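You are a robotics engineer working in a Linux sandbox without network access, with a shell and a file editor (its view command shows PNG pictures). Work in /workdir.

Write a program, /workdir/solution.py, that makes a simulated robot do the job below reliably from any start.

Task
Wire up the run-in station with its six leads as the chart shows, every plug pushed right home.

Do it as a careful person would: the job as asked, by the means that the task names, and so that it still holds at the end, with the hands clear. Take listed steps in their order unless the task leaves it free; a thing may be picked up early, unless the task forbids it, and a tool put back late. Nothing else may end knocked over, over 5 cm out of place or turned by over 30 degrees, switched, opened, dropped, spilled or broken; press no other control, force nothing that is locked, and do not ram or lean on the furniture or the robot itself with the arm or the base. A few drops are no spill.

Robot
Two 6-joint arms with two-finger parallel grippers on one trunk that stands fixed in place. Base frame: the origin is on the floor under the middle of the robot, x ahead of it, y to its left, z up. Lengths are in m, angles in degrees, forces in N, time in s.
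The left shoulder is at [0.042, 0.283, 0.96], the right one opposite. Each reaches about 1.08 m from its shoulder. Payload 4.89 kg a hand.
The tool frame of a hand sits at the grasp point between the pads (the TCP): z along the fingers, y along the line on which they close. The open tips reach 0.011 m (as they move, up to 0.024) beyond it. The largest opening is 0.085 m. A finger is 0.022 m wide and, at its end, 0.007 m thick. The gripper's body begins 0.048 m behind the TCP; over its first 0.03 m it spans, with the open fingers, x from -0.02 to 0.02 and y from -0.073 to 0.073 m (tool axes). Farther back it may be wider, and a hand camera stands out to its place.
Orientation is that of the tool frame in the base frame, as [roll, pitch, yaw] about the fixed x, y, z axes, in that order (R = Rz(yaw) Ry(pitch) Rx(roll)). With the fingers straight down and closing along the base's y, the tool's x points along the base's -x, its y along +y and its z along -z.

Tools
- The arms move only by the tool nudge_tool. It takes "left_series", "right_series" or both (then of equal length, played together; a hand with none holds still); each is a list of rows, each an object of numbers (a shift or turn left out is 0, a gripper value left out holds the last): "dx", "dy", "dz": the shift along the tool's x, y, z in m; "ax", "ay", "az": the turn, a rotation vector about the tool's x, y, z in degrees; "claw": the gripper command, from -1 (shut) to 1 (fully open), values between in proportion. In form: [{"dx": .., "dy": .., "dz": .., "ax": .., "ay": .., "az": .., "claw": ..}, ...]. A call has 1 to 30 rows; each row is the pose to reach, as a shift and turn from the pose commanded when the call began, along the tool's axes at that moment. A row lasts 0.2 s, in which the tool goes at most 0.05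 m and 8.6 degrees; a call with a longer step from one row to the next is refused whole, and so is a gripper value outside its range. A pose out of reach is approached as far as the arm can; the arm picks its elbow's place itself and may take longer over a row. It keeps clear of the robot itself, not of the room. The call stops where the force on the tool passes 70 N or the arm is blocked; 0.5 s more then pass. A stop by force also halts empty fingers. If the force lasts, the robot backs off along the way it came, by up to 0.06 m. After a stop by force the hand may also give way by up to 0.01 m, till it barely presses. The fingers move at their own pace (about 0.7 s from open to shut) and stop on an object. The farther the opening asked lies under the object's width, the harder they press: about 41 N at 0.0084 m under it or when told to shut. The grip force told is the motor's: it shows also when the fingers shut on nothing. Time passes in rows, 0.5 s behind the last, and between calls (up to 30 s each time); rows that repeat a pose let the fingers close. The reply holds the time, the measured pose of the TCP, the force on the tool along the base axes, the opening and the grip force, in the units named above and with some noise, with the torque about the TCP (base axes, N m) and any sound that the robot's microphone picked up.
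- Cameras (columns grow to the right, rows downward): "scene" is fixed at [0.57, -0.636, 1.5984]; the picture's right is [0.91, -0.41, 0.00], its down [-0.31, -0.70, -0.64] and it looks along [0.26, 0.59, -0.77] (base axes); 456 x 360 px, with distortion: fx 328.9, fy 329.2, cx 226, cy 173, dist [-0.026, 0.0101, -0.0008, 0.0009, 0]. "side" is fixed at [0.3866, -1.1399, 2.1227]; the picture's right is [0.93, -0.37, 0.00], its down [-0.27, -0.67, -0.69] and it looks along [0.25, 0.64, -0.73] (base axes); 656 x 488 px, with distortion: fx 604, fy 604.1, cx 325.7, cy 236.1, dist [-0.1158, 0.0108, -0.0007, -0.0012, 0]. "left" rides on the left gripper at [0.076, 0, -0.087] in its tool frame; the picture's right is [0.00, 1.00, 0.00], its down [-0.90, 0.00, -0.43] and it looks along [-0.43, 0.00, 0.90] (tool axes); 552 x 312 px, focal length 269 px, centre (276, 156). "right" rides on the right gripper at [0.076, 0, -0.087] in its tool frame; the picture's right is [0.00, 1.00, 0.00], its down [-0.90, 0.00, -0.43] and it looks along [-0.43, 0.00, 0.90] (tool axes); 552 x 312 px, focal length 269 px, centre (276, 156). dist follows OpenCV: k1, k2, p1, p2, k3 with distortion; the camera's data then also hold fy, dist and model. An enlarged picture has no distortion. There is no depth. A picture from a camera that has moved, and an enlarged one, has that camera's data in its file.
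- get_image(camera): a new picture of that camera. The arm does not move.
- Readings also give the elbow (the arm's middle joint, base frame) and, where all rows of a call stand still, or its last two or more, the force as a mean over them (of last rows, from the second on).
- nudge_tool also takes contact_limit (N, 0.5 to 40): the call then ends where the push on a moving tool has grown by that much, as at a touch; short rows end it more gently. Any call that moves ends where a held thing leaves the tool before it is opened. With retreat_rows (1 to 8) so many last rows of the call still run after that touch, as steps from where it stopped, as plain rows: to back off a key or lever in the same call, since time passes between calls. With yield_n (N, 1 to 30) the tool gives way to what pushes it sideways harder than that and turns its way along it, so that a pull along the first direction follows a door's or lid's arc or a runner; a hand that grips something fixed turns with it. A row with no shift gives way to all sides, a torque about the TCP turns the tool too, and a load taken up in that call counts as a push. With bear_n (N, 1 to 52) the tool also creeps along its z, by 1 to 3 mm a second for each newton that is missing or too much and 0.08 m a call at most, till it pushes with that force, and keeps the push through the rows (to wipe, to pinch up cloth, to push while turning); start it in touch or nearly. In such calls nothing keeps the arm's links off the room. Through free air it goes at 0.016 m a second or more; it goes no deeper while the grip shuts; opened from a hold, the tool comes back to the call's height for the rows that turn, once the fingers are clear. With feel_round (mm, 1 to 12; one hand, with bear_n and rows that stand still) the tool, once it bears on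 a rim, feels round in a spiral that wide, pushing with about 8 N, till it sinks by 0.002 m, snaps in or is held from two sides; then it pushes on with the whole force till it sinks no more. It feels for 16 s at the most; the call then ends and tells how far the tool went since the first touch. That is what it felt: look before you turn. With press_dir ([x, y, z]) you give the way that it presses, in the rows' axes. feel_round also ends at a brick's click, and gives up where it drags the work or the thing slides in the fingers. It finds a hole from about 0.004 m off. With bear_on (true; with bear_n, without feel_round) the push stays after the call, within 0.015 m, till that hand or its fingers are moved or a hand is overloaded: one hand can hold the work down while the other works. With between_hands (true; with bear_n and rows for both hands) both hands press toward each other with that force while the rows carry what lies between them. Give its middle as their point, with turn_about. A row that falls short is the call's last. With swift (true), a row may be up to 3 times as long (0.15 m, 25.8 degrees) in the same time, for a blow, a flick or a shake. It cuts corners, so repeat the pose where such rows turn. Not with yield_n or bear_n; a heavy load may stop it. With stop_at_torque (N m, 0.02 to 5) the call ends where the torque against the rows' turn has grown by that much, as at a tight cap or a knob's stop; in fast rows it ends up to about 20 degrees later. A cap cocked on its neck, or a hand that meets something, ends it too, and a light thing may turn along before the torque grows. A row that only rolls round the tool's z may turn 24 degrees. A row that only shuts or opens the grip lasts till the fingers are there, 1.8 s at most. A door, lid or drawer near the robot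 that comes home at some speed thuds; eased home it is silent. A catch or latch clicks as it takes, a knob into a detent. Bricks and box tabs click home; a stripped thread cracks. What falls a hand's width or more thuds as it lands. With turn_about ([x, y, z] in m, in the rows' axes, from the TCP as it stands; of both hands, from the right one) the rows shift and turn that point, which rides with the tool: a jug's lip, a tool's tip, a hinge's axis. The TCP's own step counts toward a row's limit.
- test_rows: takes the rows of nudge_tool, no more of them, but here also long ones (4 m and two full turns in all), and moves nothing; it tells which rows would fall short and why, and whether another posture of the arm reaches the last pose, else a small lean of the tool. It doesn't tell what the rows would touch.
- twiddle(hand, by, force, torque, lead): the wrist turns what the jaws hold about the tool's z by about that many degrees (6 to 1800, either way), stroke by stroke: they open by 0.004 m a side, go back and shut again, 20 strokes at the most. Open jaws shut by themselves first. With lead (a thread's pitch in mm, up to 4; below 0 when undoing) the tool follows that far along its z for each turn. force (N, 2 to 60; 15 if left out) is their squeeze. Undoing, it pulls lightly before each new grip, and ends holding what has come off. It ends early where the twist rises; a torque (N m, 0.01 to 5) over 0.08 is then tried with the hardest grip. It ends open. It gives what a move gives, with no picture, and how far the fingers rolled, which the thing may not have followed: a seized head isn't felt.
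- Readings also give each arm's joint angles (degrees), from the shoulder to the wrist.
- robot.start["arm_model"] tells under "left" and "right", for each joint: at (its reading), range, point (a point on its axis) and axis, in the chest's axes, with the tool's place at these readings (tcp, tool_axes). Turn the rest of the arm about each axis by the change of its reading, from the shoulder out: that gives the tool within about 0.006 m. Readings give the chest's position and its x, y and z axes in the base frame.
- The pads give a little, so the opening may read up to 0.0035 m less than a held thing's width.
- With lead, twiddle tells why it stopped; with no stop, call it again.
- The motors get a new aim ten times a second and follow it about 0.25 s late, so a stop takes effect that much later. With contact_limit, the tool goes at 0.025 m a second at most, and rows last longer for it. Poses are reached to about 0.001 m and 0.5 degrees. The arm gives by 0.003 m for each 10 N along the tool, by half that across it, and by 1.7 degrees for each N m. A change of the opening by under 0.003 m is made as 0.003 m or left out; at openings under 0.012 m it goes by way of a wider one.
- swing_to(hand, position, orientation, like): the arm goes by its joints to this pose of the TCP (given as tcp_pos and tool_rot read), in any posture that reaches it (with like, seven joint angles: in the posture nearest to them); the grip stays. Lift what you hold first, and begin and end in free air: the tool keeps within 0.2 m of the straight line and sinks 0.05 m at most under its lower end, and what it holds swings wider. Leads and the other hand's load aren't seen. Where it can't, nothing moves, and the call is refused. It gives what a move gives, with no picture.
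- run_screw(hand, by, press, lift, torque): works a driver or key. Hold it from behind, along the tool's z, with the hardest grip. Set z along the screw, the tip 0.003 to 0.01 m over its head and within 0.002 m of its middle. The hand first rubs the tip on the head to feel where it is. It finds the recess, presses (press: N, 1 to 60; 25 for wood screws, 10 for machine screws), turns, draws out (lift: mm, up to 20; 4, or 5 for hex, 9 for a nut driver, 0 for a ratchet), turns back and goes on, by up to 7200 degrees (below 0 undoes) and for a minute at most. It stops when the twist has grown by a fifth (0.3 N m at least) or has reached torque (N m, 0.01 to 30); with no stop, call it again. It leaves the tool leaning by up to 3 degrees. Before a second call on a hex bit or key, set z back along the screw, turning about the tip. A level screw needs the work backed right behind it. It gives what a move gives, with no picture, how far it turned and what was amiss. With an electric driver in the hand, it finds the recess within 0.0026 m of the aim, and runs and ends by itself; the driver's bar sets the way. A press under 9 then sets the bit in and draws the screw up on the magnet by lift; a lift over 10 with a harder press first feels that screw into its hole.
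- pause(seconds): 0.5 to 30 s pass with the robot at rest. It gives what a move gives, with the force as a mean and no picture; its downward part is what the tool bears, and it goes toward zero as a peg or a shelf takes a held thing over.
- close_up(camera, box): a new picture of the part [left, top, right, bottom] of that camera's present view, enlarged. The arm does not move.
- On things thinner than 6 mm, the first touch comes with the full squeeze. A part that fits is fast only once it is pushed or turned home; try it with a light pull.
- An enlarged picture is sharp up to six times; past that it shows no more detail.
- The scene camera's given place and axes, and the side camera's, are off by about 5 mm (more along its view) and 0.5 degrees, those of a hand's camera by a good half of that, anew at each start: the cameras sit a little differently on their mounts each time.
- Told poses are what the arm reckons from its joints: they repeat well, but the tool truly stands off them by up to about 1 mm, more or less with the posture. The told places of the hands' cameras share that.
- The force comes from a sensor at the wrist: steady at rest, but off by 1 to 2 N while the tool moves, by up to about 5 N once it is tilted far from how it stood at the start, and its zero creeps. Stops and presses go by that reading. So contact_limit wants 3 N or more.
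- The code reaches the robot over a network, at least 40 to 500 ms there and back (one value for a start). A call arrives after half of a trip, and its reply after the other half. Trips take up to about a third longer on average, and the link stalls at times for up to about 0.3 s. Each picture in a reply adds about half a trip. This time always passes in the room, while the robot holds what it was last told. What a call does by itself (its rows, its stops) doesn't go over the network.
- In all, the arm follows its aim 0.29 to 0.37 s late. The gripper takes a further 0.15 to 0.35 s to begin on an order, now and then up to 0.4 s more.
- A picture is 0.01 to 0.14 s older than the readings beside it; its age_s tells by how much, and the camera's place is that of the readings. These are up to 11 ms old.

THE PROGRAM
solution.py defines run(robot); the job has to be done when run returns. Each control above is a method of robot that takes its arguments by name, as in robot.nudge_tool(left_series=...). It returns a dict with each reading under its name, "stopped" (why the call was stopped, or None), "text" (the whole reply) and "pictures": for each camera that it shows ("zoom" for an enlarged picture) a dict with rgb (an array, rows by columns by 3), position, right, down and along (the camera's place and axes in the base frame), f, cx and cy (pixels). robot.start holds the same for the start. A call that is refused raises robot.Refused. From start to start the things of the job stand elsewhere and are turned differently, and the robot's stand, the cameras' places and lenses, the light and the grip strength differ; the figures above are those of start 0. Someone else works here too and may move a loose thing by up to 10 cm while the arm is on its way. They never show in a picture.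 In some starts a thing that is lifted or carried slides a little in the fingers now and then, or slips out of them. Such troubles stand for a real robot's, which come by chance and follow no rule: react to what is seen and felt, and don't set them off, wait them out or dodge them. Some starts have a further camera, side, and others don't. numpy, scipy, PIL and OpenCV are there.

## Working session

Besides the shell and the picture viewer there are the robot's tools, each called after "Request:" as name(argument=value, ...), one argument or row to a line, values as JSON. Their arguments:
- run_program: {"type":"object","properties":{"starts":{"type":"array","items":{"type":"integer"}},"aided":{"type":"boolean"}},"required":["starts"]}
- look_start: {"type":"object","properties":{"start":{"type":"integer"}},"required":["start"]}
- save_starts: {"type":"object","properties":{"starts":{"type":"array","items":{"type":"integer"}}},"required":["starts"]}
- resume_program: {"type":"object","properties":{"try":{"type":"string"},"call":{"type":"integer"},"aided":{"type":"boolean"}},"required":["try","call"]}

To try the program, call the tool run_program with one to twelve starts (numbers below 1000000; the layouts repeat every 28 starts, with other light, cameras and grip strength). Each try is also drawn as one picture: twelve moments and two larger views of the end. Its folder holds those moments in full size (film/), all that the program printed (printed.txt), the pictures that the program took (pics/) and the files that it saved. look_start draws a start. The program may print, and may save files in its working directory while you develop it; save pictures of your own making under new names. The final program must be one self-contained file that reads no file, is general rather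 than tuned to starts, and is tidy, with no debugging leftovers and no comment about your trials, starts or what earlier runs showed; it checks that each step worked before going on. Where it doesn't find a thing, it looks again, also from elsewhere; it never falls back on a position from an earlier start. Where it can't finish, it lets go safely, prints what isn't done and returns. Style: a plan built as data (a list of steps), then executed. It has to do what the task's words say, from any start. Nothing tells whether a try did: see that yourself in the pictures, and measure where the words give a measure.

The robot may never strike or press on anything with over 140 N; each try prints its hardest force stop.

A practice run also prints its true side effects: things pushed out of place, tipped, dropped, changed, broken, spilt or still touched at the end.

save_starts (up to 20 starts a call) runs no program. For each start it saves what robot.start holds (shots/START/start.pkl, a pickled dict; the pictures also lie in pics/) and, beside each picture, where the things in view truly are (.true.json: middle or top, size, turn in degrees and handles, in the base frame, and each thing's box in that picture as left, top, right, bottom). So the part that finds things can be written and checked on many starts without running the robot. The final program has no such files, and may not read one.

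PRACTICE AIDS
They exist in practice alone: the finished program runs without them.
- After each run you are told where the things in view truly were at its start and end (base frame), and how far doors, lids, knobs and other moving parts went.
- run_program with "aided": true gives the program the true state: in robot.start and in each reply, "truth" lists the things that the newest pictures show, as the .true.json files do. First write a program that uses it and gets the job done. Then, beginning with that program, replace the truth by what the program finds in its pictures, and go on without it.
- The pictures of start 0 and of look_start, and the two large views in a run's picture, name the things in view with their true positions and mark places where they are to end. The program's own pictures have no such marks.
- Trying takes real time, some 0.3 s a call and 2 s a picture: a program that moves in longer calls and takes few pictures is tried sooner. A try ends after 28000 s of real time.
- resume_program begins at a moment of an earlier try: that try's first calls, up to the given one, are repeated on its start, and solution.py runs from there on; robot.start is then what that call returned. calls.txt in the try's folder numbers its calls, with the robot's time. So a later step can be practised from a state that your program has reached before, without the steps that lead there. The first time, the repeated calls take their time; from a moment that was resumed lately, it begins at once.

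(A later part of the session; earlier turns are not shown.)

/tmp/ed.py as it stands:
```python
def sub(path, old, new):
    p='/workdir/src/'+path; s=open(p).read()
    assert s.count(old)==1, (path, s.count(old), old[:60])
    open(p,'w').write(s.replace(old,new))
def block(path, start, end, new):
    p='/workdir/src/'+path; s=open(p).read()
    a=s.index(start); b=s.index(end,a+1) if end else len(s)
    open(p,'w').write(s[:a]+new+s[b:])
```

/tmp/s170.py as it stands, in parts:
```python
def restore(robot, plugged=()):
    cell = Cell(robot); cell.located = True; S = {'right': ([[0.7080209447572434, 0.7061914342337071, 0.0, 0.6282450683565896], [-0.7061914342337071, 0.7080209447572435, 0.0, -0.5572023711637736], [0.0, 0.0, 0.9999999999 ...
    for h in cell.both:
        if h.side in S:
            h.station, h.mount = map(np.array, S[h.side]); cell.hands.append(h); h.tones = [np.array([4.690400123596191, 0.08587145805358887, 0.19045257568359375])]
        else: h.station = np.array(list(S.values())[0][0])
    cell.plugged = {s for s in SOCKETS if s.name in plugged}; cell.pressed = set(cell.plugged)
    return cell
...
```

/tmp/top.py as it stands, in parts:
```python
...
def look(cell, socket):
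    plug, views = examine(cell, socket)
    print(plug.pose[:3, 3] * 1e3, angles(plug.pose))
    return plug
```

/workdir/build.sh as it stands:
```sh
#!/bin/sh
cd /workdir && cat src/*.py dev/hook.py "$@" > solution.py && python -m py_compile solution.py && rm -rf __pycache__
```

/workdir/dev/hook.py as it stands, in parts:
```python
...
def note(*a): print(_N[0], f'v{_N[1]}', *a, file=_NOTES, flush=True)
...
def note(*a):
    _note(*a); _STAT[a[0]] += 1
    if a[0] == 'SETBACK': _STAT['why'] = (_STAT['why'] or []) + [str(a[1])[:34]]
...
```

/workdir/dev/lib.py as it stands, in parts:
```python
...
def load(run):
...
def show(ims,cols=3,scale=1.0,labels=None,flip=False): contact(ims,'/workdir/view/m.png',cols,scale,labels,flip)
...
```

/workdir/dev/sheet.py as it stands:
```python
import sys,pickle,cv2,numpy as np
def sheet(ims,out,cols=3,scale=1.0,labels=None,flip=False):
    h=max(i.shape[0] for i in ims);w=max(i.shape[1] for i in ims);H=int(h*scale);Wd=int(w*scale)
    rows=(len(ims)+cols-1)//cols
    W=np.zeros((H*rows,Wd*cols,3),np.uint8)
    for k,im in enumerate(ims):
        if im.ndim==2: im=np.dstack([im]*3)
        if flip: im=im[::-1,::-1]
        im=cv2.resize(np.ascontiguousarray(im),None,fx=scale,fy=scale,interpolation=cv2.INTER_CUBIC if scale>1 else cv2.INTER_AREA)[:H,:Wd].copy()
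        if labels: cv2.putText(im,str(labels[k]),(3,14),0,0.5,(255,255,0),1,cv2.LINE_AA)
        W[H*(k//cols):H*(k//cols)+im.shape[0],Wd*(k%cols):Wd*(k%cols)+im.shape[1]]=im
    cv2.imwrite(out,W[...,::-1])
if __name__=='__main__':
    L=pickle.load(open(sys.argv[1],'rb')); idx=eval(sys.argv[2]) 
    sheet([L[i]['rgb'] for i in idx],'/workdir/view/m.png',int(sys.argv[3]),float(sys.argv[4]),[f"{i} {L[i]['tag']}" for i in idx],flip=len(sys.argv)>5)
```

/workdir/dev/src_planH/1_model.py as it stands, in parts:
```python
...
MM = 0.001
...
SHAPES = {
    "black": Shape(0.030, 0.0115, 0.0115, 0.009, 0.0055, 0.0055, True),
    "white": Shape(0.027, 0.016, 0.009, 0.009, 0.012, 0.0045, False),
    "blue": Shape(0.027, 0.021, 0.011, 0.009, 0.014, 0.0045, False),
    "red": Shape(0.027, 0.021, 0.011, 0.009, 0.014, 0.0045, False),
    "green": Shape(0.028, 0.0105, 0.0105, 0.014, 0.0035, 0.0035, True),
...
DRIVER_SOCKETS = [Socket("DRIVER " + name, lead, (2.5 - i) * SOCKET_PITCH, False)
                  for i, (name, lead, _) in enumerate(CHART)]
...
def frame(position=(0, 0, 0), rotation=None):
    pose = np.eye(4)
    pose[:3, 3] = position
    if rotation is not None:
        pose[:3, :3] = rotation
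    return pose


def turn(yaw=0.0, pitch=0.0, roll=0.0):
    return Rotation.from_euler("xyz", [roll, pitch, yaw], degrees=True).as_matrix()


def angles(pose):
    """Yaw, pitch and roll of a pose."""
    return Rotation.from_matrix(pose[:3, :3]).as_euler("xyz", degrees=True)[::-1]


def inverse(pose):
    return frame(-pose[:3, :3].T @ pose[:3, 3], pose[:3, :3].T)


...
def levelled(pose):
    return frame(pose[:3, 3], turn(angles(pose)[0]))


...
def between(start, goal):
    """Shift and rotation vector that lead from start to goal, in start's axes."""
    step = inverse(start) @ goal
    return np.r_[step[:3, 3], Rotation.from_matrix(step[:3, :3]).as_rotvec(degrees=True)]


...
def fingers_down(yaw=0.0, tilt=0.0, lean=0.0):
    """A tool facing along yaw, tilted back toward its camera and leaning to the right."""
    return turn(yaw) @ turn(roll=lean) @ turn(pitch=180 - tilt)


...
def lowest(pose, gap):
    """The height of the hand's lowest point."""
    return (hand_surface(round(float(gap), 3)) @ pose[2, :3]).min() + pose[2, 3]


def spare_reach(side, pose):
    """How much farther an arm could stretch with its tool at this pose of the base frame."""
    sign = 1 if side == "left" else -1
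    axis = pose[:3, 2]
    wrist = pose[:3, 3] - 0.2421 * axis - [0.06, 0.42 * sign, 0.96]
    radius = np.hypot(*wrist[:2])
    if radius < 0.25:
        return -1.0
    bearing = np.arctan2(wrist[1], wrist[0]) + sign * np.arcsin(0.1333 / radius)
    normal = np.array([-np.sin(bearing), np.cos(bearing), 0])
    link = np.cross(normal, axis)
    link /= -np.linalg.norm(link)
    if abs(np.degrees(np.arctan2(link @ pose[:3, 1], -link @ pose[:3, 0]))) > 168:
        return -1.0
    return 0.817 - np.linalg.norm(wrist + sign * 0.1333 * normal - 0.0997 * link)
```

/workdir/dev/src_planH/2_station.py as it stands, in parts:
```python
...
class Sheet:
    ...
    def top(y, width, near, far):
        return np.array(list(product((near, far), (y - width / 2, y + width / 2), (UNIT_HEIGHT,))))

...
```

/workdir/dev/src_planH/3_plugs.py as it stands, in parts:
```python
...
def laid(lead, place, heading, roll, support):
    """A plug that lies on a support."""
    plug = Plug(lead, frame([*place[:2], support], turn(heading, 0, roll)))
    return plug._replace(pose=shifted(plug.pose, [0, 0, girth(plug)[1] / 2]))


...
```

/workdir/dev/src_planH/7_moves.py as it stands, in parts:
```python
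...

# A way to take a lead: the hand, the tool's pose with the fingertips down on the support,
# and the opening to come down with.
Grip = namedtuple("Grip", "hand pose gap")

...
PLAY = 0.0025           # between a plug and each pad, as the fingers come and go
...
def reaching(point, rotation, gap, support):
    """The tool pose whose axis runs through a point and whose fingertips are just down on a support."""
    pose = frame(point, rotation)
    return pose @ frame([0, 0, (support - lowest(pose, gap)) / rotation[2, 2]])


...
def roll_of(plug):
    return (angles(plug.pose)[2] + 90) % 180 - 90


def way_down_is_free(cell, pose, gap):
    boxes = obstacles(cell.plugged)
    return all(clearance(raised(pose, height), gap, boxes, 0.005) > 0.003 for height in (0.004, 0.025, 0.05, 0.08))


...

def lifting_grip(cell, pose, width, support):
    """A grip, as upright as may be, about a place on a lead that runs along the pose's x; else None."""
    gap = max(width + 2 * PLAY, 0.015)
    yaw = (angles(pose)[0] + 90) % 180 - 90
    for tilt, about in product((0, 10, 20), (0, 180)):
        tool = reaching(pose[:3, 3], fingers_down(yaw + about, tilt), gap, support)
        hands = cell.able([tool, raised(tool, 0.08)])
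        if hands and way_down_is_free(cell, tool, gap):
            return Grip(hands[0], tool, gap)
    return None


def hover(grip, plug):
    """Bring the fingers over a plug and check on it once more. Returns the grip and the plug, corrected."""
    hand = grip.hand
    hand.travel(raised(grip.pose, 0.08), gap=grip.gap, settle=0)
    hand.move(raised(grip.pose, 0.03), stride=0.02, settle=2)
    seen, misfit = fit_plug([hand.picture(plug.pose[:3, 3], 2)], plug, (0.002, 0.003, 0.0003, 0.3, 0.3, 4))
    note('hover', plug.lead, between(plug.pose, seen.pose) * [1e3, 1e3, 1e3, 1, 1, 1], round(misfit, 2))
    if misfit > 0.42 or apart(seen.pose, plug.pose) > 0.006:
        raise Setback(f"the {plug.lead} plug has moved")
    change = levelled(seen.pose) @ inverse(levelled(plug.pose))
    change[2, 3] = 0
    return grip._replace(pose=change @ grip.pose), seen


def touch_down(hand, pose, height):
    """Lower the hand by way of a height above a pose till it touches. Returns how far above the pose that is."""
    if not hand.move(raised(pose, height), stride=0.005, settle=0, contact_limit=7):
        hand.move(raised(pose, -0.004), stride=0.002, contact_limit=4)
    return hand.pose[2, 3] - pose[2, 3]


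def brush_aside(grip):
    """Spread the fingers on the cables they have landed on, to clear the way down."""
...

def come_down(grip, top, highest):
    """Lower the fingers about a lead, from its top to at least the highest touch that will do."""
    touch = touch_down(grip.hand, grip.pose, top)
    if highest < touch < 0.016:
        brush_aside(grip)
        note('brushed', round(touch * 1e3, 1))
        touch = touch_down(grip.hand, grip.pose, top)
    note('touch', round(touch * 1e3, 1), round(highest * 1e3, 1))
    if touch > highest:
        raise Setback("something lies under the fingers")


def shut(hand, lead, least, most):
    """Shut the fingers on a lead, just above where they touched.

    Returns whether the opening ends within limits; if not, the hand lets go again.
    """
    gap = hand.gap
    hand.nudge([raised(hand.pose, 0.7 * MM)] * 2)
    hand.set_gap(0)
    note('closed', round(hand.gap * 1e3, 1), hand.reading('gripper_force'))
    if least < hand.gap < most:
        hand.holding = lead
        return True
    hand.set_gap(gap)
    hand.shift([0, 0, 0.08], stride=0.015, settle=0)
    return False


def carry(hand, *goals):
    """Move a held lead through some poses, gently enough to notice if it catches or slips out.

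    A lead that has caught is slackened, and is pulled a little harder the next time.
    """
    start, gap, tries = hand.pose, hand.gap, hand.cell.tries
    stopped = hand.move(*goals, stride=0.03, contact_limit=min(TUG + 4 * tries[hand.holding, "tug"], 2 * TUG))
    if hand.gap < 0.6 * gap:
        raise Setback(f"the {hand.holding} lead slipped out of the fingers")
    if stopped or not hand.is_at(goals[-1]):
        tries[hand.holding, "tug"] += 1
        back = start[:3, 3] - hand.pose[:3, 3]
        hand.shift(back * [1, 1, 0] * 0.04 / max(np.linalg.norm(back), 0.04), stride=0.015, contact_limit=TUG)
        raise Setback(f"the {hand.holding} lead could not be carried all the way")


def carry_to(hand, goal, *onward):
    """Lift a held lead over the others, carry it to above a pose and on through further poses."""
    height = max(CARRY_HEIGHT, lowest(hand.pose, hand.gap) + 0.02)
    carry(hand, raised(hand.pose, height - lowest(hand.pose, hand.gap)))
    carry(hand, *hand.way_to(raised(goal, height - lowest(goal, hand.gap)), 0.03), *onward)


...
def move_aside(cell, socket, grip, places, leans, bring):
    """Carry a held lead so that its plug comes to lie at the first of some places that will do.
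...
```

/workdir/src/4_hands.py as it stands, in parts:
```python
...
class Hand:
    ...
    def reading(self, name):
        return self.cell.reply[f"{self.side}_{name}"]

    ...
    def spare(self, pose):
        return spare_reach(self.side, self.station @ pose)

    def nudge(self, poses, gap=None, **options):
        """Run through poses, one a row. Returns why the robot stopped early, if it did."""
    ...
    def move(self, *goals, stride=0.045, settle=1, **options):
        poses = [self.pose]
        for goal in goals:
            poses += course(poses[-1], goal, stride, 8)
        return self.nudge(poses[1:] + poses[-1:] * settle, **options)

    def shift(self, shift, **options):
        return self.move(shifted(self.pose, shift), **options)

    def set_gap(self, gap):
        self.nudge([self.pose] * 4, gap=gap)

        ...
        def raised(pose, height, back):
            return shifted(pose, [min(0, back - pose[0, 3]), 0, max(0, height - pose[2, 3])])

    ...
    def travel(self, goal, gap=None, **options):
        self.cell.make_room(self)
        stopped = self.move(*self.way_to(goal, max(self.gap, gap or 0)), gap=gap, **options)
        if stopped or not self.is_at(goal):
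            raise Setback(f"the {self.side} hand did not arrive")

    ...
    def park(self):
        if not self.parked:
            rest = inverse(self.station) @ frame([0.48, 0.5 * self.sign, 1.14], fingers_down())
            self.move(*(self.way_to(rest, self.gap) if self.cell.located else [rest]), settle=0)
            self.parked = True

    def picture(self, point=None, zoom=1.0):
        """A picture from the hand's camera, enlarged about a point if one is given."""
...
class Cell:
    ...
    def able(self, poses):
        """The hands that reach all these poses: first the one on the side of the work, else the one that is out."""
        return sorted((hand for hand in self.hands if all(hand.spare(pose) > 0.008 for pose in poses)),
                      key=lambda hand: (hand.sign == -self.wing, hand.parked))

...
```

```bash
cd /workdir/dev; python - <<'E'
from lib import *
V=load('027'); show([cv2.resize(v.rgb[v.rgb.shape[0]//6:-v.rgb.shape[0]//6, v.rgb.shape[1]//4:-v.rgb.shape[1]//4],(400,300)) for v in V],4,1,[f"{v.index} {v.tag.split('<')[0]}" for v in V],True)
E
cut -c1-130 ../runs/027*/moves.txt | grep topple
```

```text
5 913.8 r travel<topple [-179.8  -45.3  105. ] [-84.1   0.   -0.1] F [-0.4  0.1 -0.3] g 0.0 30.8 stops so far: 1, the hardest at 7
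6 915.2 r topple<run [-179.3  -44.6   49.6] [-84.1   0.   -0.1] F [-0.1  0.   0.1] g 0.0 30.9 stops so far: 1, the hardest at 70 N
7 916.7 r topple<run [-179.2  -45.5   35.2] [-83.6   0.   -0.1] F [-0.3  0.6  0. ] g 0.0 31.3 stops so far: 1, the hardest at 70 N
8 919.5 r topple<run [-154.2  -41.8   38.9] [-84.1   0.1   0.4] F [-0.3  0.  -0.2] g 0.0 31.1 stops so far: 1, the hardest at 70 N
10 921.4 r topple<run [-153.8  -41.4  109.6] [-84.1   0.1   0.3] F [-0.1 -0.1 -0.4] g 0.0 31.2 stops so far: 1, the hardest at 70 
15 936.0 r travel<topple [-134.4  -42.2  105. ] [89.4  0.1 -0.3] F [-0.1  0.1  0.6] g 0.0 32.5 stops so far: 1, the hardest at 70 
16 937.4 r topple<run [-134.1  -41.8   50.2] [89.3 -0.4 -0.1] F [-0.1  0.2 -0.1] g 0.0 32.1 stops so far: 1, the hardest at 70 N
17 939.1 r topple<run [-134.7  -43.1   34.7] [89.8  0.3  0.3] F [ 0.2  0.2 -0.4] g 0.0 32.4 stops so far: 1, the hardest at 70 N
18 942.1 r topple<run [-161.1  -41.6   39. ] [89.3  0.  -0.5] F [0.  0.4 0.7] g 0.0 32.6 stops so far: 1, the hardest at 70 N stop
20 944.0 r topple<run [-161.2  -41.9  109.4] [89.3  0.1 -0.5] F [-0.3 -0.3 -0.4] g 0.0 32.5 stops so far: 1, the hardest at 70 N
25 953.5 r travel<topple [-177.9  -43.6  105.3] [-84.9   0.2  -0.1] F [-0.1  0.2 -0.1] g 0.0 28.4 stops so far: 1, the hardest at 
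26 954.9 r topple<run [-177.9  -44.6   49.4] [-84.9   0.2  -0.1] F [0.  0.4 0.4] g 0.0 28.5 stops so far: 1, the hardest at 70 N
27 956.5 r topple<run [-177.9  -44.6   35.5] [-84.9  -0.3   0.4] F [-0.3  0.4  0.3] g 0.0 28.7 stops so far: 1, the hardest at 70 
28 959.5 r topple<run [-147.5  -41.3   35.4] [-84.9   0.1  -0.2] F [-0.2 -0.2  0. ] g 0.0 28.3 stops so far: 1, the hardest at 70 
30 961.4 r topple<run [-148.   -41.7  105.2] [-84.9   0.1  -0.2] F [-0.1  0.1 -0.4] g 0.0 29.2 stops so far: 1, the hardest at 70 
```

View /workdir/view/m.png

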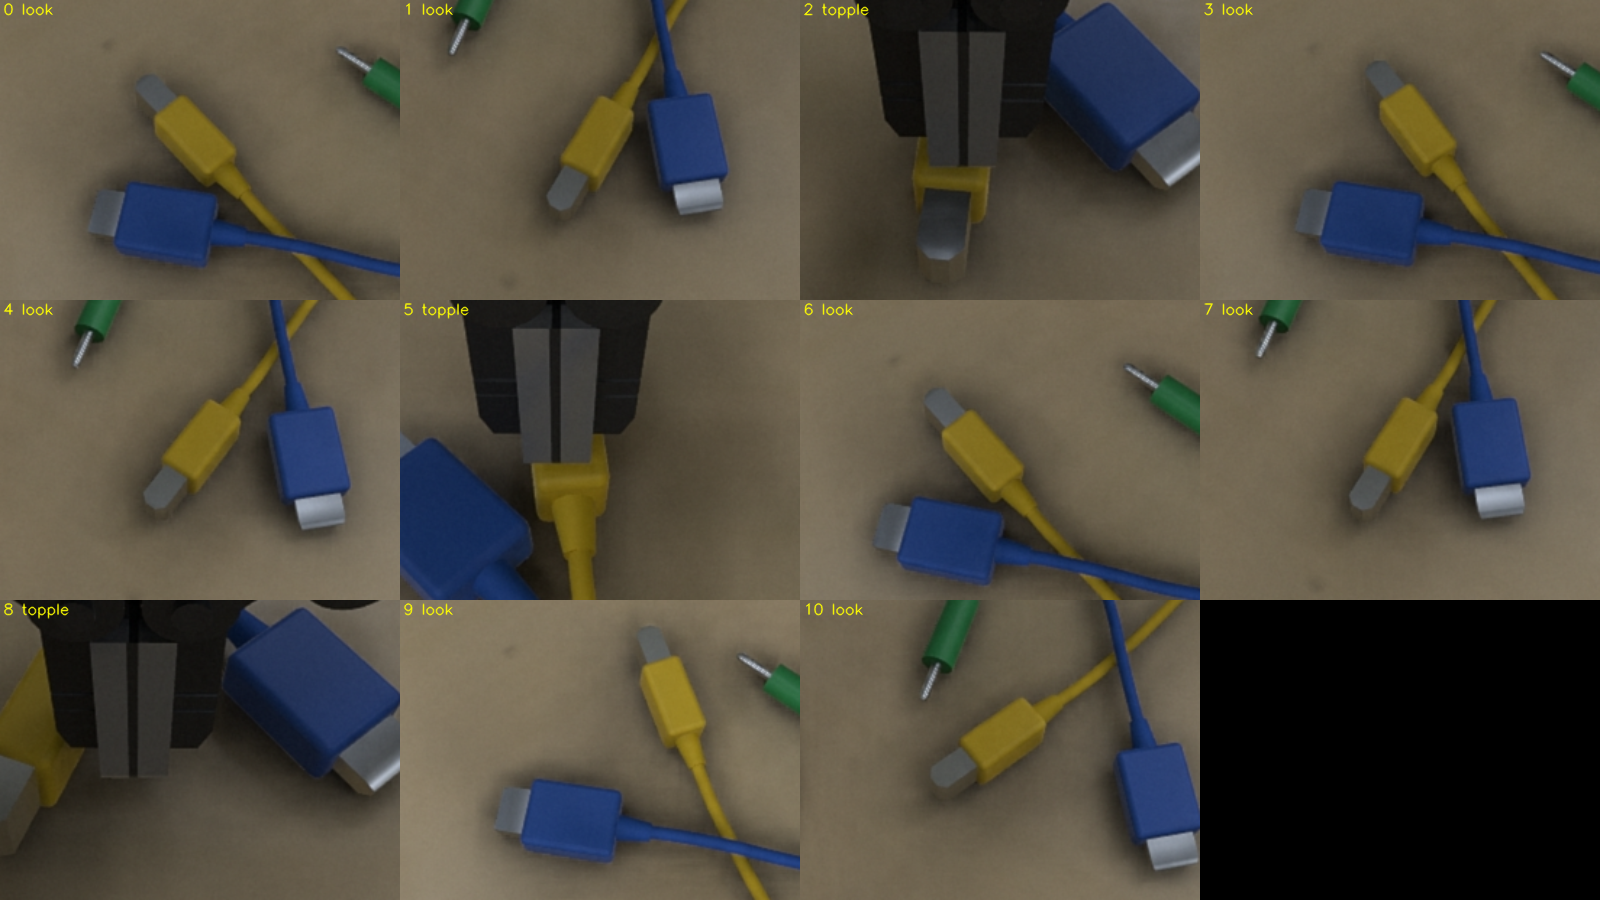

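```bash
cd /workdir; cat >> /tmp/top.py <<'E'

def wring(cell, plug, place, behind, first, second, gap=0.013):
    shape = SHAPES[plug.lead]
    neck = levelled(plug.pose) @ frame([-shape.length / 2 - behind, 0, 0])
    neck[2, 3] = plug.pose[2, 3] - MM
    for about in (0, 180):
        rotation = neck[:3, :3] @ turn(roll=first) @ fingers_down(about)
        pose = reaching(neck[:3, 3], rotation, gap, 0)
        held = inverse(levelled(plug.pose)) @ pose
        goal = place @ frame(rotation=turn(roll=second - first)) @ held
        goal = raised(goal, -lowest(goal, gap))
        hands = cell.able([pose, raised(pose, 0.08), goal, raised(goal, 0.08)])
        print('about', about, bool(hands), way_down_is_free(cell, pose, gap), way_down_is_free(cell, goal, gap))
        if hands and way_down_is_free(cell, pose, gap) and way_down_is_free(cell, goal, gap): break
    else: return
    hand = hands[0]
    above = pose @ frame([0, 0, -0.025])
    hand.travel(raised(above, 0.06), gap=gap, settle=0)
    hand.move(above, stride=0.02, settle=0)
    hand.move(pose @ frame([0, 0, -0.004]), stride=0.005, settle=0, contact_limit=7)
    print('touch', touch_down(hand, pose, 0.003) * 1e3)
    hand.set_gap(0); print('gap', hand.gap * 1e3); hand.holding = plug.lead
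    hand.picture(plug.pose[:3, 3], 2)
    carry_to(hand, goal)
    height = lowest(hand.pose, hand.gap)
    print('down', touch_down(hand, raised(hand.pose, -height), 0.014) * 1e3)
    hand.picture(place[:3, 3], 2)
    hand.nudge([raised(hand.pose, MM + PLAY * 2 * abs(hand.pose[2, 1]))] * 2)
    hand.set_gap(0.013)
    hand.picture(place[:3, 3], 2)
    hand.holding = None
    hand.move(hand.pose @ frame([0, 0, -0.02]), raised(hand.pose @ frame([0, 0, -0.03]), 0.05), stride=0.015, settle=0)
    return plug._replace(pose=place)
E
cat > /tmp/e1.py <<'E'
def run(robot):
    cell = restore(robot, ("DRIVER POWER", "DRIVER SCAN", "DRIVER OUT 2"))
    cell.both[0].parked = True
    socket = DRIVER_SOCKETS[5]; cell.wing = -1
    cell.loose[socket] = laid('yellow', (-0.160, -0.044), 98, 90, 0)
    plug = look(cell, socket)
    way, plug = hover(lifting_grip(cell, levelled(plug.pose) @ frame([.005, 0, 0]), 0.012, 0), plug)
    come_down(way, 0.021, 0.011); shut(way.hand, 'yellow', 0.005, 0.02)
    cell.loose[socket] = move_aside(cell, socket, way, [laid('yellow', (-0.13, -0.025), 90, 0, 0).pose], (0,), carry_to)
    plug = look(cell, socket)
    for behind, first, second in ((0.023, 0, -50), (0.023, 0, 50), (0.023, 20, -50), (0.023, -20, 50), (0.012, 20, -50), (0.012, -20, 50)):
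        if abs(roll_of(plug)) < 30: break
        print(behind, first, second)
        new = wring(cell, plug, laid('yellow', (-0.13, -0.025), 90, 0, 0).pose, behind, first, second)
        if new:
            cell.loose[socket] = new
            plug = look(cell, socket)
E
./build.sh /tmp/s170.py /tmp/top.py /tmp/e1.py
```

```text
(no output)
```

Request:
resume_program(
  try="026_start170",
  call=423,
)

```text
start 170: the program ran to its end; ended at 1146 s after 122 calls; force stops 0; side effects: none; picture: runs/028_start170/film.png
truly, at the start (base frame, m): black station lead middle [0.571, -0.418, 0.743]; black lead plug middle [0.772, -0.246, 0.746], turned -52.0 degrees; black lead plug middle [0.366, -0.585, 0.746], turned 126.0 degrees; white station lead middle [0.684, -0.324, 0.743]; white lead plug middle [0.903, -0.175, 0.744], turned -56.0 degrees; white lead plug middle [0.454, -0.454, 0.744], turned 116.0 degrees; blue station lead middle [0.527, -0.641, 0.743]; blue lead plug middle [0.71, -0.45, 0.745], turned -49.0 degrees; blue lead plug middle [0.332, -0.821, 0.745], turned 131.0 degrees; red station lead middle [0.62, -0.464, 0.743]; red lead plug middle [0.823, -0.293, 0.745], turned -50.0 degrees; red lead plug middle [0.418, -0.636, 0.745], turned 130.0 degrees; green station lead middle [0.444, -0.684, 0.743]; green lead plug middle [0.653, -0.518, 0.746], turned -55.0 degrees; green lead plug middle [0.243, -0.861, 0.745], turned 129.0 degrees; yellow station lead middle [0.54, -0.493, 0.743]
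truly, at the end (base frame, m): black station lead middle [0.717, -0.261, 0.749]; black lead plug middle [0.873, -0.056, 0.746], turned -42.0 degrees; black lead plug middle [0.685, -0.48, 0.774], turned -135.0 degrees; white station lead middle [0.712, -0.288, 0.751]; white lead plug middle [0.892, -0.101, 0.744], turned -49.0 degrees; white lead plug middle [0.659, -0.507, 0.774], turned -135.0 degrees; blue station lead middle [0.347, -0.682, 0.743]; blue lead plug middle [0.452, -0.442, 0.745], turned -17.0 degrees; blue lead plug middle [0.179, -0.879, 0.745], turned 123.0 degrees; red station lead middle [0.676, -0.35, 0.748]; red lead plug middle [0.87, -0.177, 0.745], turned -55.0 degrees; red lead plug middle [0.605, -0.561, 0.774], turned -135.0 degrees; green station lead middle [0.313, -0.703, 0.745]; green lead plug middle [0.522, -0.536, 0.746], turned 136.0 degrees; green lead plug middle [0.082, -0.834, 0.746], turned -65.0 degrees; yellow station lead middle [0.33, -0.667, 0.744]
[-160.6  -42.8    7. ] [96.1 -2.  88.5]
[-130.   -25.2    8.2] [90.1 -0.7 89.3]
0.023 0 -50
about 0 True True True
touch 0.3831977664570871
gap 2.3
down 0.018422519573804697
[-164.4   -5.2    8.1] [101.2  -1.3  89.4]
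0.023 0 50
about 0 True True True
touch 0.3831977664570871
gap 2.3
down 0.02619184509990158
[-111.8   -6.     7.7] [92.3 -0.9 89.7]
0.023 20 -50
about 0 True True True
touch 1.183764710142355
gap 3.2
down 0.21327765667188137
[-129.5  -24.3    6.7] [99.5 -1.7 88.9]
0.023 -20 50
about 0 True True True
touch -0.016235289857623875
gap 2.9
down -0.11573167463017897
[-129.9  -25.5    7.9] [92.9 -0.5 89.7]
0.012 20 -50
about 0 True True True
touch -0.11623528985761286
gap 7.5
down -0.5049936110135544
[-129.6  -23.6    7.1] [93.  -0.2 -3. ]
```

```bash
cd /workdir/dev; python - <<'E'
from lib import *
V=[v for v in load('028') if 'wring' in v.tag.split('<')[0]]; show([cv2.resize(v.rgb[v.rgb.shape[0]//6:-v.rgb.shape[0]//6, v.rgb.shape[1]//4:-v.rgb.shape[1]//4],(300,200)) for v in V],6,1,[f"{v.index} {v.tag.split('<')[0]}" for v in V],True)
E
```

```text
(no output)
```

View /workdir/view/m.png

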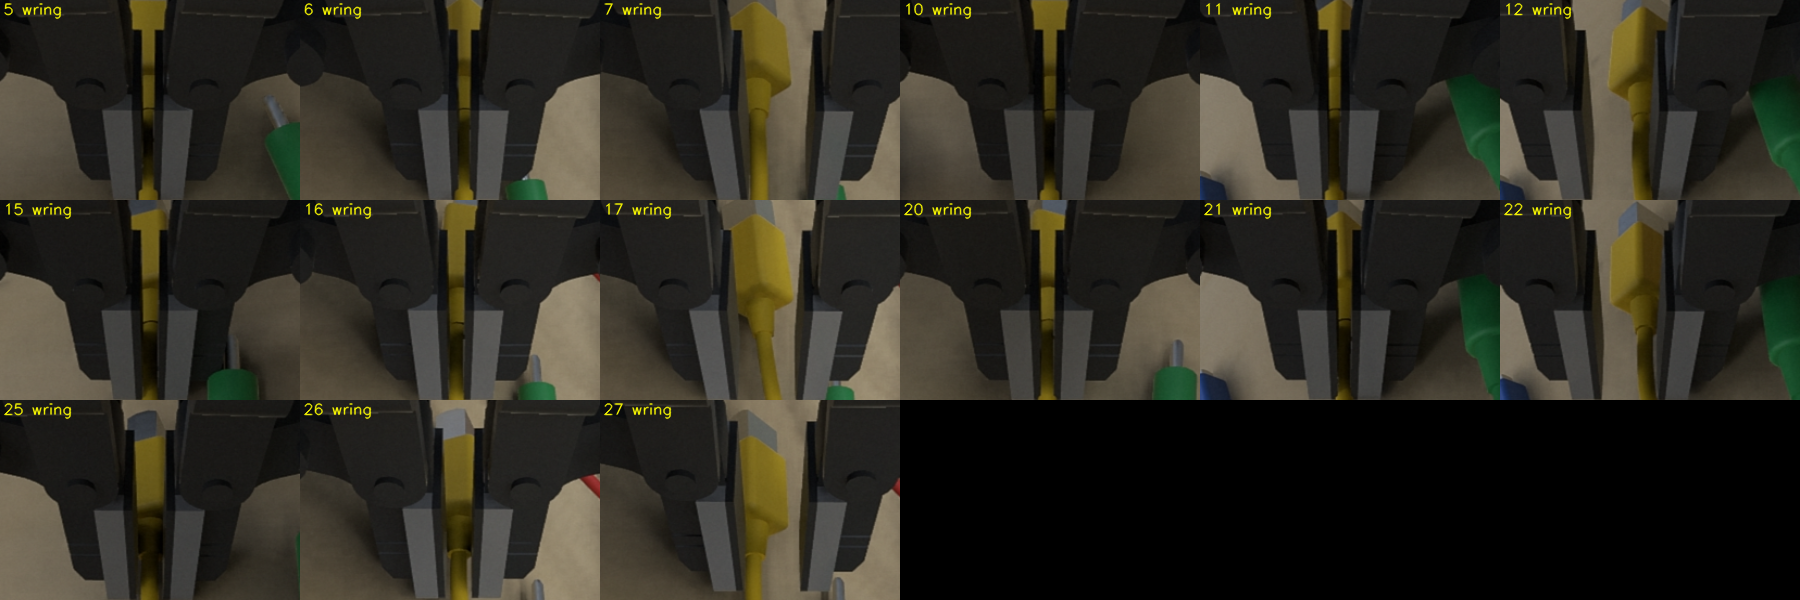

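```bash
cd /workdir; cat > /tmp/e1.py <<'E'
def rows_of(hand, poses):
    return [dict(zip(("dx", "dy", "dz", "ax", "ay", "az"), between(hand.pose, pose).tolist())) for pose in poses]
def run(robot):
    cell = restore(robot, ("DRIVER POWER", "DRIVER SCAN", "DRIVER OUT 2"))
    cell.both[0].parked = True
    hand = cell.hands[0]
    goal = frame([-0.1373, -0.1121, 0.1012], turn(-89.9, 0.3, 54.7) @ fingers_down())
    hand.travel(frame([-0.1305, -0.0819, 0.0987], turn(-76.6) @ fingers_down()), gap=0.013)
    print(cell.reply['right_joint angles'])
    r = robot.test_rows(right_series=rows_of(hand, [goal, raised(goal, -0.04), raised(goal, -0.07)])); print('TEST', {k: v for k, v in r.items() if k not in ('pictures',) and not k.startswith(('left', 'chest'))})
    hand.move(goal)
    hand.move(raised(goal, -0.05), stride=0.005, contact_limit=7)
    print([l for l in cell.reply['text'].splitlines() if not l.startswith(('left', 'chest'))])
    print(hand.pose[:3, 3] * 1e3, hand.spare(hand.pose))
    hand.shift([0, 0, 0.05])
    try: hand.park()
    except Setback as e: print(e)
    print([l for l in cell.reply['text'].splitlines() if not l.startswith(('left', 'chest'))])
    print(robot.start.get('arm_model'))
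E
./build.sh /tmp/s170.py /tmp/top.py /tmp/e1.py
```

```text
(no output)
```

Request:
resume_program(
  try="026_start170",
  call=423,
)

```text
start 170: the program ran to its end; ended at 917 s after 6 calls; force stops 0; side effects: none; picture: runs/029_start170/film.png
truly, at the start (base frame, m): black station lead middle [0.571, -0.418, 0.743]; black lead plug middle [0.772, -0.246, 0.746], turned -52.0 degrees; black lead plug middle [0.366, -0.585, 0.746], turned 126.0 degrees; white station lead middle [0.684, -0.324, 0.743]; white lead plug middle [0.903, -0.175, 0.744], turned -56.0 degrees; white lead plug middle [0.454, -0.454, 0.744], turned 116.0 degrees; blue station lead middle [0.527, -0.641, 0.743]; blue lead plug middle [0.71, -0.45, 0.745], turned -49.0 degrees; blue lead plug middle [0.332, -0.821, 0.745], turned 131.0 degrees; red station lead middle [0.62, -0.464, 0.743]; red lead plug middle [0.823, -0.293, 0.745], turned -50.0 degrees; red lead plug middle [0.418, -0.636, 0.745], turned 130.0 degrees; green station lead middle [0.444, -0.684, 0.743]; green lead plug middle [0.653, -0.518, 0.746], turned -55.0 degrees; green lead plug middle [0.243, -0.861, 0.745], turned 129.0 degrees; yellow station lead middle [0.54, -0.493, 0.743]
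truly, at the end (base frame, m): black station lead middle [0.717, -0.261, 0.749]; black lead plug middle [0.873, -0.056, 0.746], turned -42.0 degrees; black lead plug middle [0.685, -0.48, 0.774], turned -135.0 degrees; white station lead middle [0.712, -0.288, 0.751]; white lead plug middle [0.892, -0.101, 0.744], turned -49.0 degrees; white lead plug middle [0.659, -0.507, 0.774], turned -135.0 degrees; blue station lead middle [0.368, -0.703, 0.743]; blue lead plug middle [0.456, -0.471, 0.747], turned -1.0 degrees; blue lead plug middle [0.18, -0.877, 0.745], turned 125.0 degrees; red station lead middle [0.676, -0.35, 0.748]; red lead plug middle [0.87, -0.177, 0.745], turned -55.0 degrees; red lead plug middle [0.605, -0.561, 0.774], turned -135.0 degrees; green station lead middle [0.318, -0.709, 0.744]; green lead plug middle [0.515, -0.537, 0.746], turned 152.0 degrees; yellow station lead middle [0.306, -0.672, 0.745]; yellow lead plug middle [0.485, -0.473, 0.748], turned -128.0 degrees
515, -0.5397, 0.8245]', 'right_tool_rot: [125.2, -0.5, 44.9]', 'right_ft_force: [-0.6, -1.6, -0.8]', 'right_ft_torque: [0.04, -0.09, 0.12]', 'right_finger_gap: 0.0128', 'right_gripper_force: 0.1', 'right_joint angles: [-27.7, 49.2, 0.0, 156.2, 258.9, 103.9, 100.7]', 'right_elbow: [0.3479, -0.563, 1.2379]', "right hand out of reach, approached as far as the arm can: row 4 (row 4: the arm would meet the robot's body; short by 0.003 m and 0.0 degrees)", "right joints allow a turn about the tool's z of: [70.0, -270.0]", 'stops so far: 1, the hardest at 70 N']
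[-137.5 -112.4   84.4] 0.6448966921745213
['clock: 917.3', 'right_tcp_pos: [0.4816, -0.4993, 1.1396]', 'right_tool_rot: [179.8, -0.2, 180.0]', 'right_ft_force: [0.3, -0.3, -0.3]', 'right_ft_torque: [0.04, 0.04, -0.03]', 'right_finger_gap: 0.0128', 'right_gripper_force: 0.0', 'right_joint angles: [-28.9, -11.3, 0.0, 100.5, 88.9, 90.0, -28.9]', 'right_elbow: [-0.01, -0.3739, 1.3769]', "right joints allow a turn about the tool's z of: [200.0, -140.0]", 'stops so far: 1, the hardest at 70 N']
{'left': {'at': [43.88, 11.35, 0.0, 83.78, 95.12, 89.98, 43.92], 'range': [[-170.0, 170.0], [-95.0, 112.0], [0.0, 0.0], [2.0, 164.0], [-66.0, 273.0], [-170.0, 170.0], [-175.0, 175.0]], 'point': [[0.06, 0.42, 0.0], [-0.0356, 0.3205, 0.0], [-0.0356, 0.3205, 0.0], [0.1154, 0.357, 0.4167], [0.3969, 0.0864, 0.3817], [0.3088, -0.0052, 0.3817], [0.3809, -0.0745, 0.2817]], 'axis': [[0.0, 0.0, -1.0], [0.6931, 0.7209, 0.0], [0.0, 0.0, 0.0], [0.6931, 0.7209, 0.0], [-0.6931, -0.7209, 0.0], [0.7209, -0.6931, -0.0001], [0.0003, 0.0001, 1.0]], 'slides': [False, False, False, False, False, False, False], 'tcp': [0.3809, -0.0745, 0.1396], 'tool_axes': [[-1.0, -0.0009, 0.0003], [-0.0009, 1.0, -0.0001], [-0.0003, -0.0001, -1.0]]}, 'right': {'at': [-95.74, -16.83, 0.0, 114.1, 97.33, 89.99, -95.76], 'range': [[-170.0, 170.0], [-95.0, 112.0], [0.0, 0.0], [2.0, 164.0], [-66.0, 273.0], [-170.0, 170.0], [-175.0, 175.0]], 'point': [[0.06, -0.42, 0.0], [0.1973, -0.4338, 0.0], [0.1973, -0.4338, 0.0], [0.0793, -0.2983, 0.4068], [0.0404, -0.6852, 0.3572], [0.1667, -0.6979, 0.3572], [0.1567, -0.7975, 0.2573]], 'axis': [[0.0, 0.0, 1.0], [0.995, -0.1001, 0.0], [0.0, 0.0, 0.0], [0.995, -0.1001, 0.0], [-0.995, 0.1001, 0.0], [0.1001, 0.995, -0.001], [0.0001, -0.001, -1.0]], 'slides': [False, False, False, False, False, False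, False], 'tcp': [0.1567, -0.7976, 0.1152], 'tool_axes': [[-1.0, -0.0003, -0.0001], [-0.0003, 1.0, -0.001], [0.0001, -0.001, -1.0]]}}
```

```bash
cd /workdir/dev; awk '$1>=185 && $1<=600' ../runs/026_start174/notes.txt | grep -A7 -E "examined white" | grep -v -E "survey|pressed|entered|in hand|socket|seated|^--" | cut -c1-130 | head -60; grep -B3 "slid over" ../runs/026_start171/notes.txt | cut -c1-130; grep "survey black" ../runs/026_start171/notes.txt | head -4
python - <<'E'
from lib import *
import re,collections
G=collections.defaultdict(list); D=[]
for d in sorted(glob.glob('/workdir/runs/02[1-6]_*')):
    L=open(d+'/notes.txt').read().splitlines()
    for a,b,c in zip(L,L[1:],L[2:]):
        if ' hover ' in a and len(b.split())==4 and ' touch ' in b and ' closed ' in c: G[a.split()[3]].append(float(c.split()[3]))
    for v in load(d):
        p=v.station@v.tool if 'locate' not in v.tag else None
        if p is not None: D.append((round(0.817-spare_reach(v.side,p),3),d[-3:],v.tag.split('<')[1] if '<' in v.tag else ''))
for k,v in G.items(): print(k,len(v),np.percentile(v,[0,1,5,50,95,100]))
print(sorted(D)[:14])
E
```

```text
193 v57 examined white [67.5 16.7 73.7] [85.8  4.2 50.2] True 0.34
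195 v58 ways [(2, 'body'), (2, 'body'), (7, 'body'), (7, 'body'), (12, 'body')]
198 v59 hover white [-1.3 -5.4  0.1  0.   0.  -2.2] 0.33
200 v59 touch -0.9 15.0
202 v59 closed 0.0 25.9
204 v59 SETBACK the fingers did not shut on the lead alone
288 v94 examined white [68.4 15.8 72.6] [88.2  6.6 89.4] True 0.26
290 v95 ways [(22, 'body'), (22, 'body'), (27, 'body'), (27, 'body'), (42, 'body')]
293 v96 hover white [-3.   5.1  0.7  0.1  0.  -1.3] 0.35
295 v96 touch -0.6 15.4
297 v96 closed 0.0 24.4
299 v96 SETBACK the fingers did not shut on the lead alone
331 v110 examined white [ 66.6 -15.2  74.8] [-93.9   3.5 -42.4] True 0.31
333 v111 ways [(32, 'body'), (32, 'body'), (37, 'body'), (37, 'body'), (42, 'body')]
336 v112 hover white [-1.5  5.1  0.   0.  -0.  -4.1] 0.3
338 v112 touch -0.9 14.4
340 v112 closed 0.0 24.6
342 v112 SETBACK the fingers did not shut on the lead alone
398 v131 examined white [ 66.7 -15.2  74.4] [-94.    3.5 -43.3] True 0.31
398 v131 crowding 0.0 0.0 -0.4
400 v132 ways [(52, 'body'), (57, 'body'), (72, 'body'), (72, 'body'), (77, 'body')]
403 v133 hover white [ 0.9  5.   0.  -0.   0.   0.6] 0.37
405 v133 touch -0.6 14.5
407 v133 closed 0.0 23.6
409 v133 SETBACK the fingers did not shut on the lead alone
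445 v149 examined white [68.5 15.8 72.4] [88.5  7.4 89.5] True 0.27
447 v150 ways [(67, 'body'), (72, 'body'), (87, 'body'), (92, 'body'), (97, 'body')]
450 v151 hover white [ 0.7  1.8  0.5  0.1 -0.  -1.1] 0.24
452 v151 touch -0.5 12.9
454 v151 closed 0.0 24.8
456 v151 SETBACK the fingers did not shut on the lead alone
583 v183 examined white [ 66.8 -15.1  74.9] [-94.1   3.4 -43.4] True 0.32
583 v183 crowding 0.0 0.0 0.1
585 v184 ways [(102, 'body'), (107, 'body'), (107, 'body'), (112, 'body'), (112, 'body')]
588 v185 hover white [-1.3  4.7  0.   0.   0.  -5.2] 0.33
590 v185 touch -0.8 14.5
592 v185 closed 0.0 25.3
594 v185 SETBACK the fingers did not shut on the lead alone
200 v58 survey yellow [[-117, 91, 6, 53], [-176, -426, 6, -90]]
200 v58 STEP connect DRIVER POWER 475.4
205 v60 examined black [-126.4  127.3    6.3] [-49.7   0.7   0. ] True 0.17
205 v60 SETBACK the black lead may have slid over the table's edge
--
270 v75 deferred DRIVER OUT 2 146.25
270 v75 STEP connect DRIVER POWER 638.4
274 v77 examined black [-127.8  123.3    7. ] [-41.9   1.8   0. ] True 0.19
274 v77 SETBACK the black lead may have slid over the table's edge
39 v19 survey black [[-180, 294, 6, 98], [-102, -228, 6, -82]]
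200 v58 survey black [[-178, 602, 6, 112], [-128, 128, 6, -53]]
214 v64 survey black [[-178, 602, 6, 112], [-127, 127, 6, -53]]
283 v81 survey black [[-179, 605, 6, 112], [-127, 123, 6, -45]]
yellow 66 [14.7 14.7 14.7 14.8 15.2 15.4]
green 71 [10.7 10.7 10.8 10.8 10.9 10.9]
black 70 [11.5 11.5 11.5 11.9 12.2 12.2]
red 71 [20.6 20.6 20.6 20.9 21.3 23.2]
blue 72 [20.6 20.6 20.7 21.1 21.3 21.3]
white 71 [15.8 15.8 15.8 16.  16.1 17.3]
[(np.float64(0.194), '114', 'insert'), (np.float64(0.215), '114', 'set_free'), (np.float64(0.215), '170', 'set_free'), (np.float64(0.235), '114', 'pick_up'), (np.float64(0.237), '114', 'insert'), (np.float64(0.247), '170', 'set_free'), (np.float64(0.25), '170', 'examine'), (np.float64(0.251), '114', 'examine'), (np.float64(0.254), '170', 'examine'), (np.float64(0.255), '114', 'examine'), (np.float64(0.255), '114', 'pick_up'), (np.float64(0.258), '114', 'set_free'), (np.float64(0.259), '114', 'insert'), (np.float64(0.263), '114', 'insert')]
```

```bash
cd /workdir/dev; cat ed.py; python - <<'E'
from ed import *
sub('1_model','''    """How much farther an arm could stretch with its tool at this pose of the base frame."""''','''    """How much farther an arm could stretch or fold with its tool at this pose of the base frame."""''')
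sub('1_model','''    return 0.817 - np.linalg.norm(wrist + sign * 0.1333 * normal - 0.0997 * link)''','''    stretch = np.linalg.norm(wrist + sign * 0.1333 * normal - 0.0997 * link)
    return min(0.817 - stretch, stretch - 0.2)''')

sub('7_moves','''# A way to take a lead: the hand, the tool's pose with the fingertips down on the support,
# and the opening to come down with.
Grip = namedtuple("Grip", "hand pose gap")''','''# A way to take a lead: the hand, the tool's pose with the fingertips down on the support,
# the opening to come down with, and the roll to give the plug before it is laid down.
Grip = namedtuple("Grip", "hand pose gap roll", defaults=[0.0])''')
block('7_moves','def lifting_grip(','def hover(','''def lifting_grip(cell, pose, width, support, roll=0.0):
    """A grip, as upright as may be, about a place on a lead that runs along the pose's x; else None.

    To roll the lead, the hand starts leaning the other way by a third of the roll.
    """
    gap = max(width + 2 * PLAY, 0.015)
    yaw = (angles(pose)[0] + 90) % 180 - 90
    lean = pose[:3, :3] @ turn(roll=-roll / 3) @ pose[:3, :3].T
    for tilt, about in product((0,) if roll else (0, 10, 20), (0, 180)):
        tool = reaching(pose[:3, 3], lean @ fingers_down(yaw + about, tilt), gap, support)
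        hands = cell.able([tool, raised(tool, 0.08)])
        if hands and way_down_is_free(cell, tool, gap):
            return Grip(hands[0], tool, gap, roll)
    return None


''')
block('7_moves','def come_down(','def carry(','''def come_down(grip, top, highest):
    """Lower the fingers about a lead, from its top. Returns whether they got down to the highest touch that will do."""
    touch, before = touch_down(grip.hand, grip.pose, top), 0.02
    while highest < touch < before - 2 * MM:
        brush_aside(grip)
        note('brushed', round(touch * 1e3, 1))
        touch, before = touch_down(grip.hand, grip.pose, top), touch
    note('touch', round(touch * 1e3, 1), round(highest * 1e3, 1))
    if touch > highest:
        grip.hand.move(raised(grip.pose, 0.08), stride=0.02, settle=0)
    return touch <= highest


def shut(hand, lead, least, most):
    """Shut the fingers on a lead, just above where they touched; a leaning hand follows its lower finger down.

    Returns whether the opening ends within limits; if not, the hand lets go again.
    """
    gap = hand.gap
    pose = raised(hand.pose, 0.7 * MM - (gap - least) / 2 * abs(hand.pose[2, 1]))
    hand.nudge([pose] * 2)
    hand.nudge([pose] * 4, gap=0)
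    note('closed', round(hand.gap * 1e3, 1), hand.reading('gripper_force'))
    if least < hand.gap < most:
        hand.holding = lead
        return True
    hand.nudge([raised(hand.pose, gap / 2 * abs(hand.pose[2, 1]))] * 4, gap=gap)
    hand.shift([0, 0, 0.08], stride=0.015, settle=0)
    return False


''')
E
grep -n "def nudge" -A16 ../src/4_hands.py | head -5
```

```text
def sub(path, old, new):
    p='/workdir/src/'+path; s=open(p).read()
    assert s.count(old)==1, (path, s.count(old), old[:60])
    open(p,'w').write(s.replace(old,new))
def block(path, start, end, new):
    p='/workdir/src/'+path; s=open(p).read()
    a=s.index(start); b=s.index(end,a+1) if end else len(s)
    open(p,'w').write(s[:a]+new+s[b:])
42:    def nudge(self, poses, gap=None, **options):
43-        """Run through poses, one a row. Returns why the robot stopped early, if it did."""
44-        self.parked = False
45-        for first in range(0, len(poses), 30):
46-            start = self.pose if first == 0 else poses[first - 1]Traceback (most recent call last):
  File "<stdin>", line 2, in <module>
  File "/workdir/dev/ed.py", line 2, in sub
    p='/workdir/src/'+path; s=open(p).read()
                              ~~~~^^^
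FileNotFoundError: [Errno 2] No such file or directory: '/workdir/src/1_model'
```

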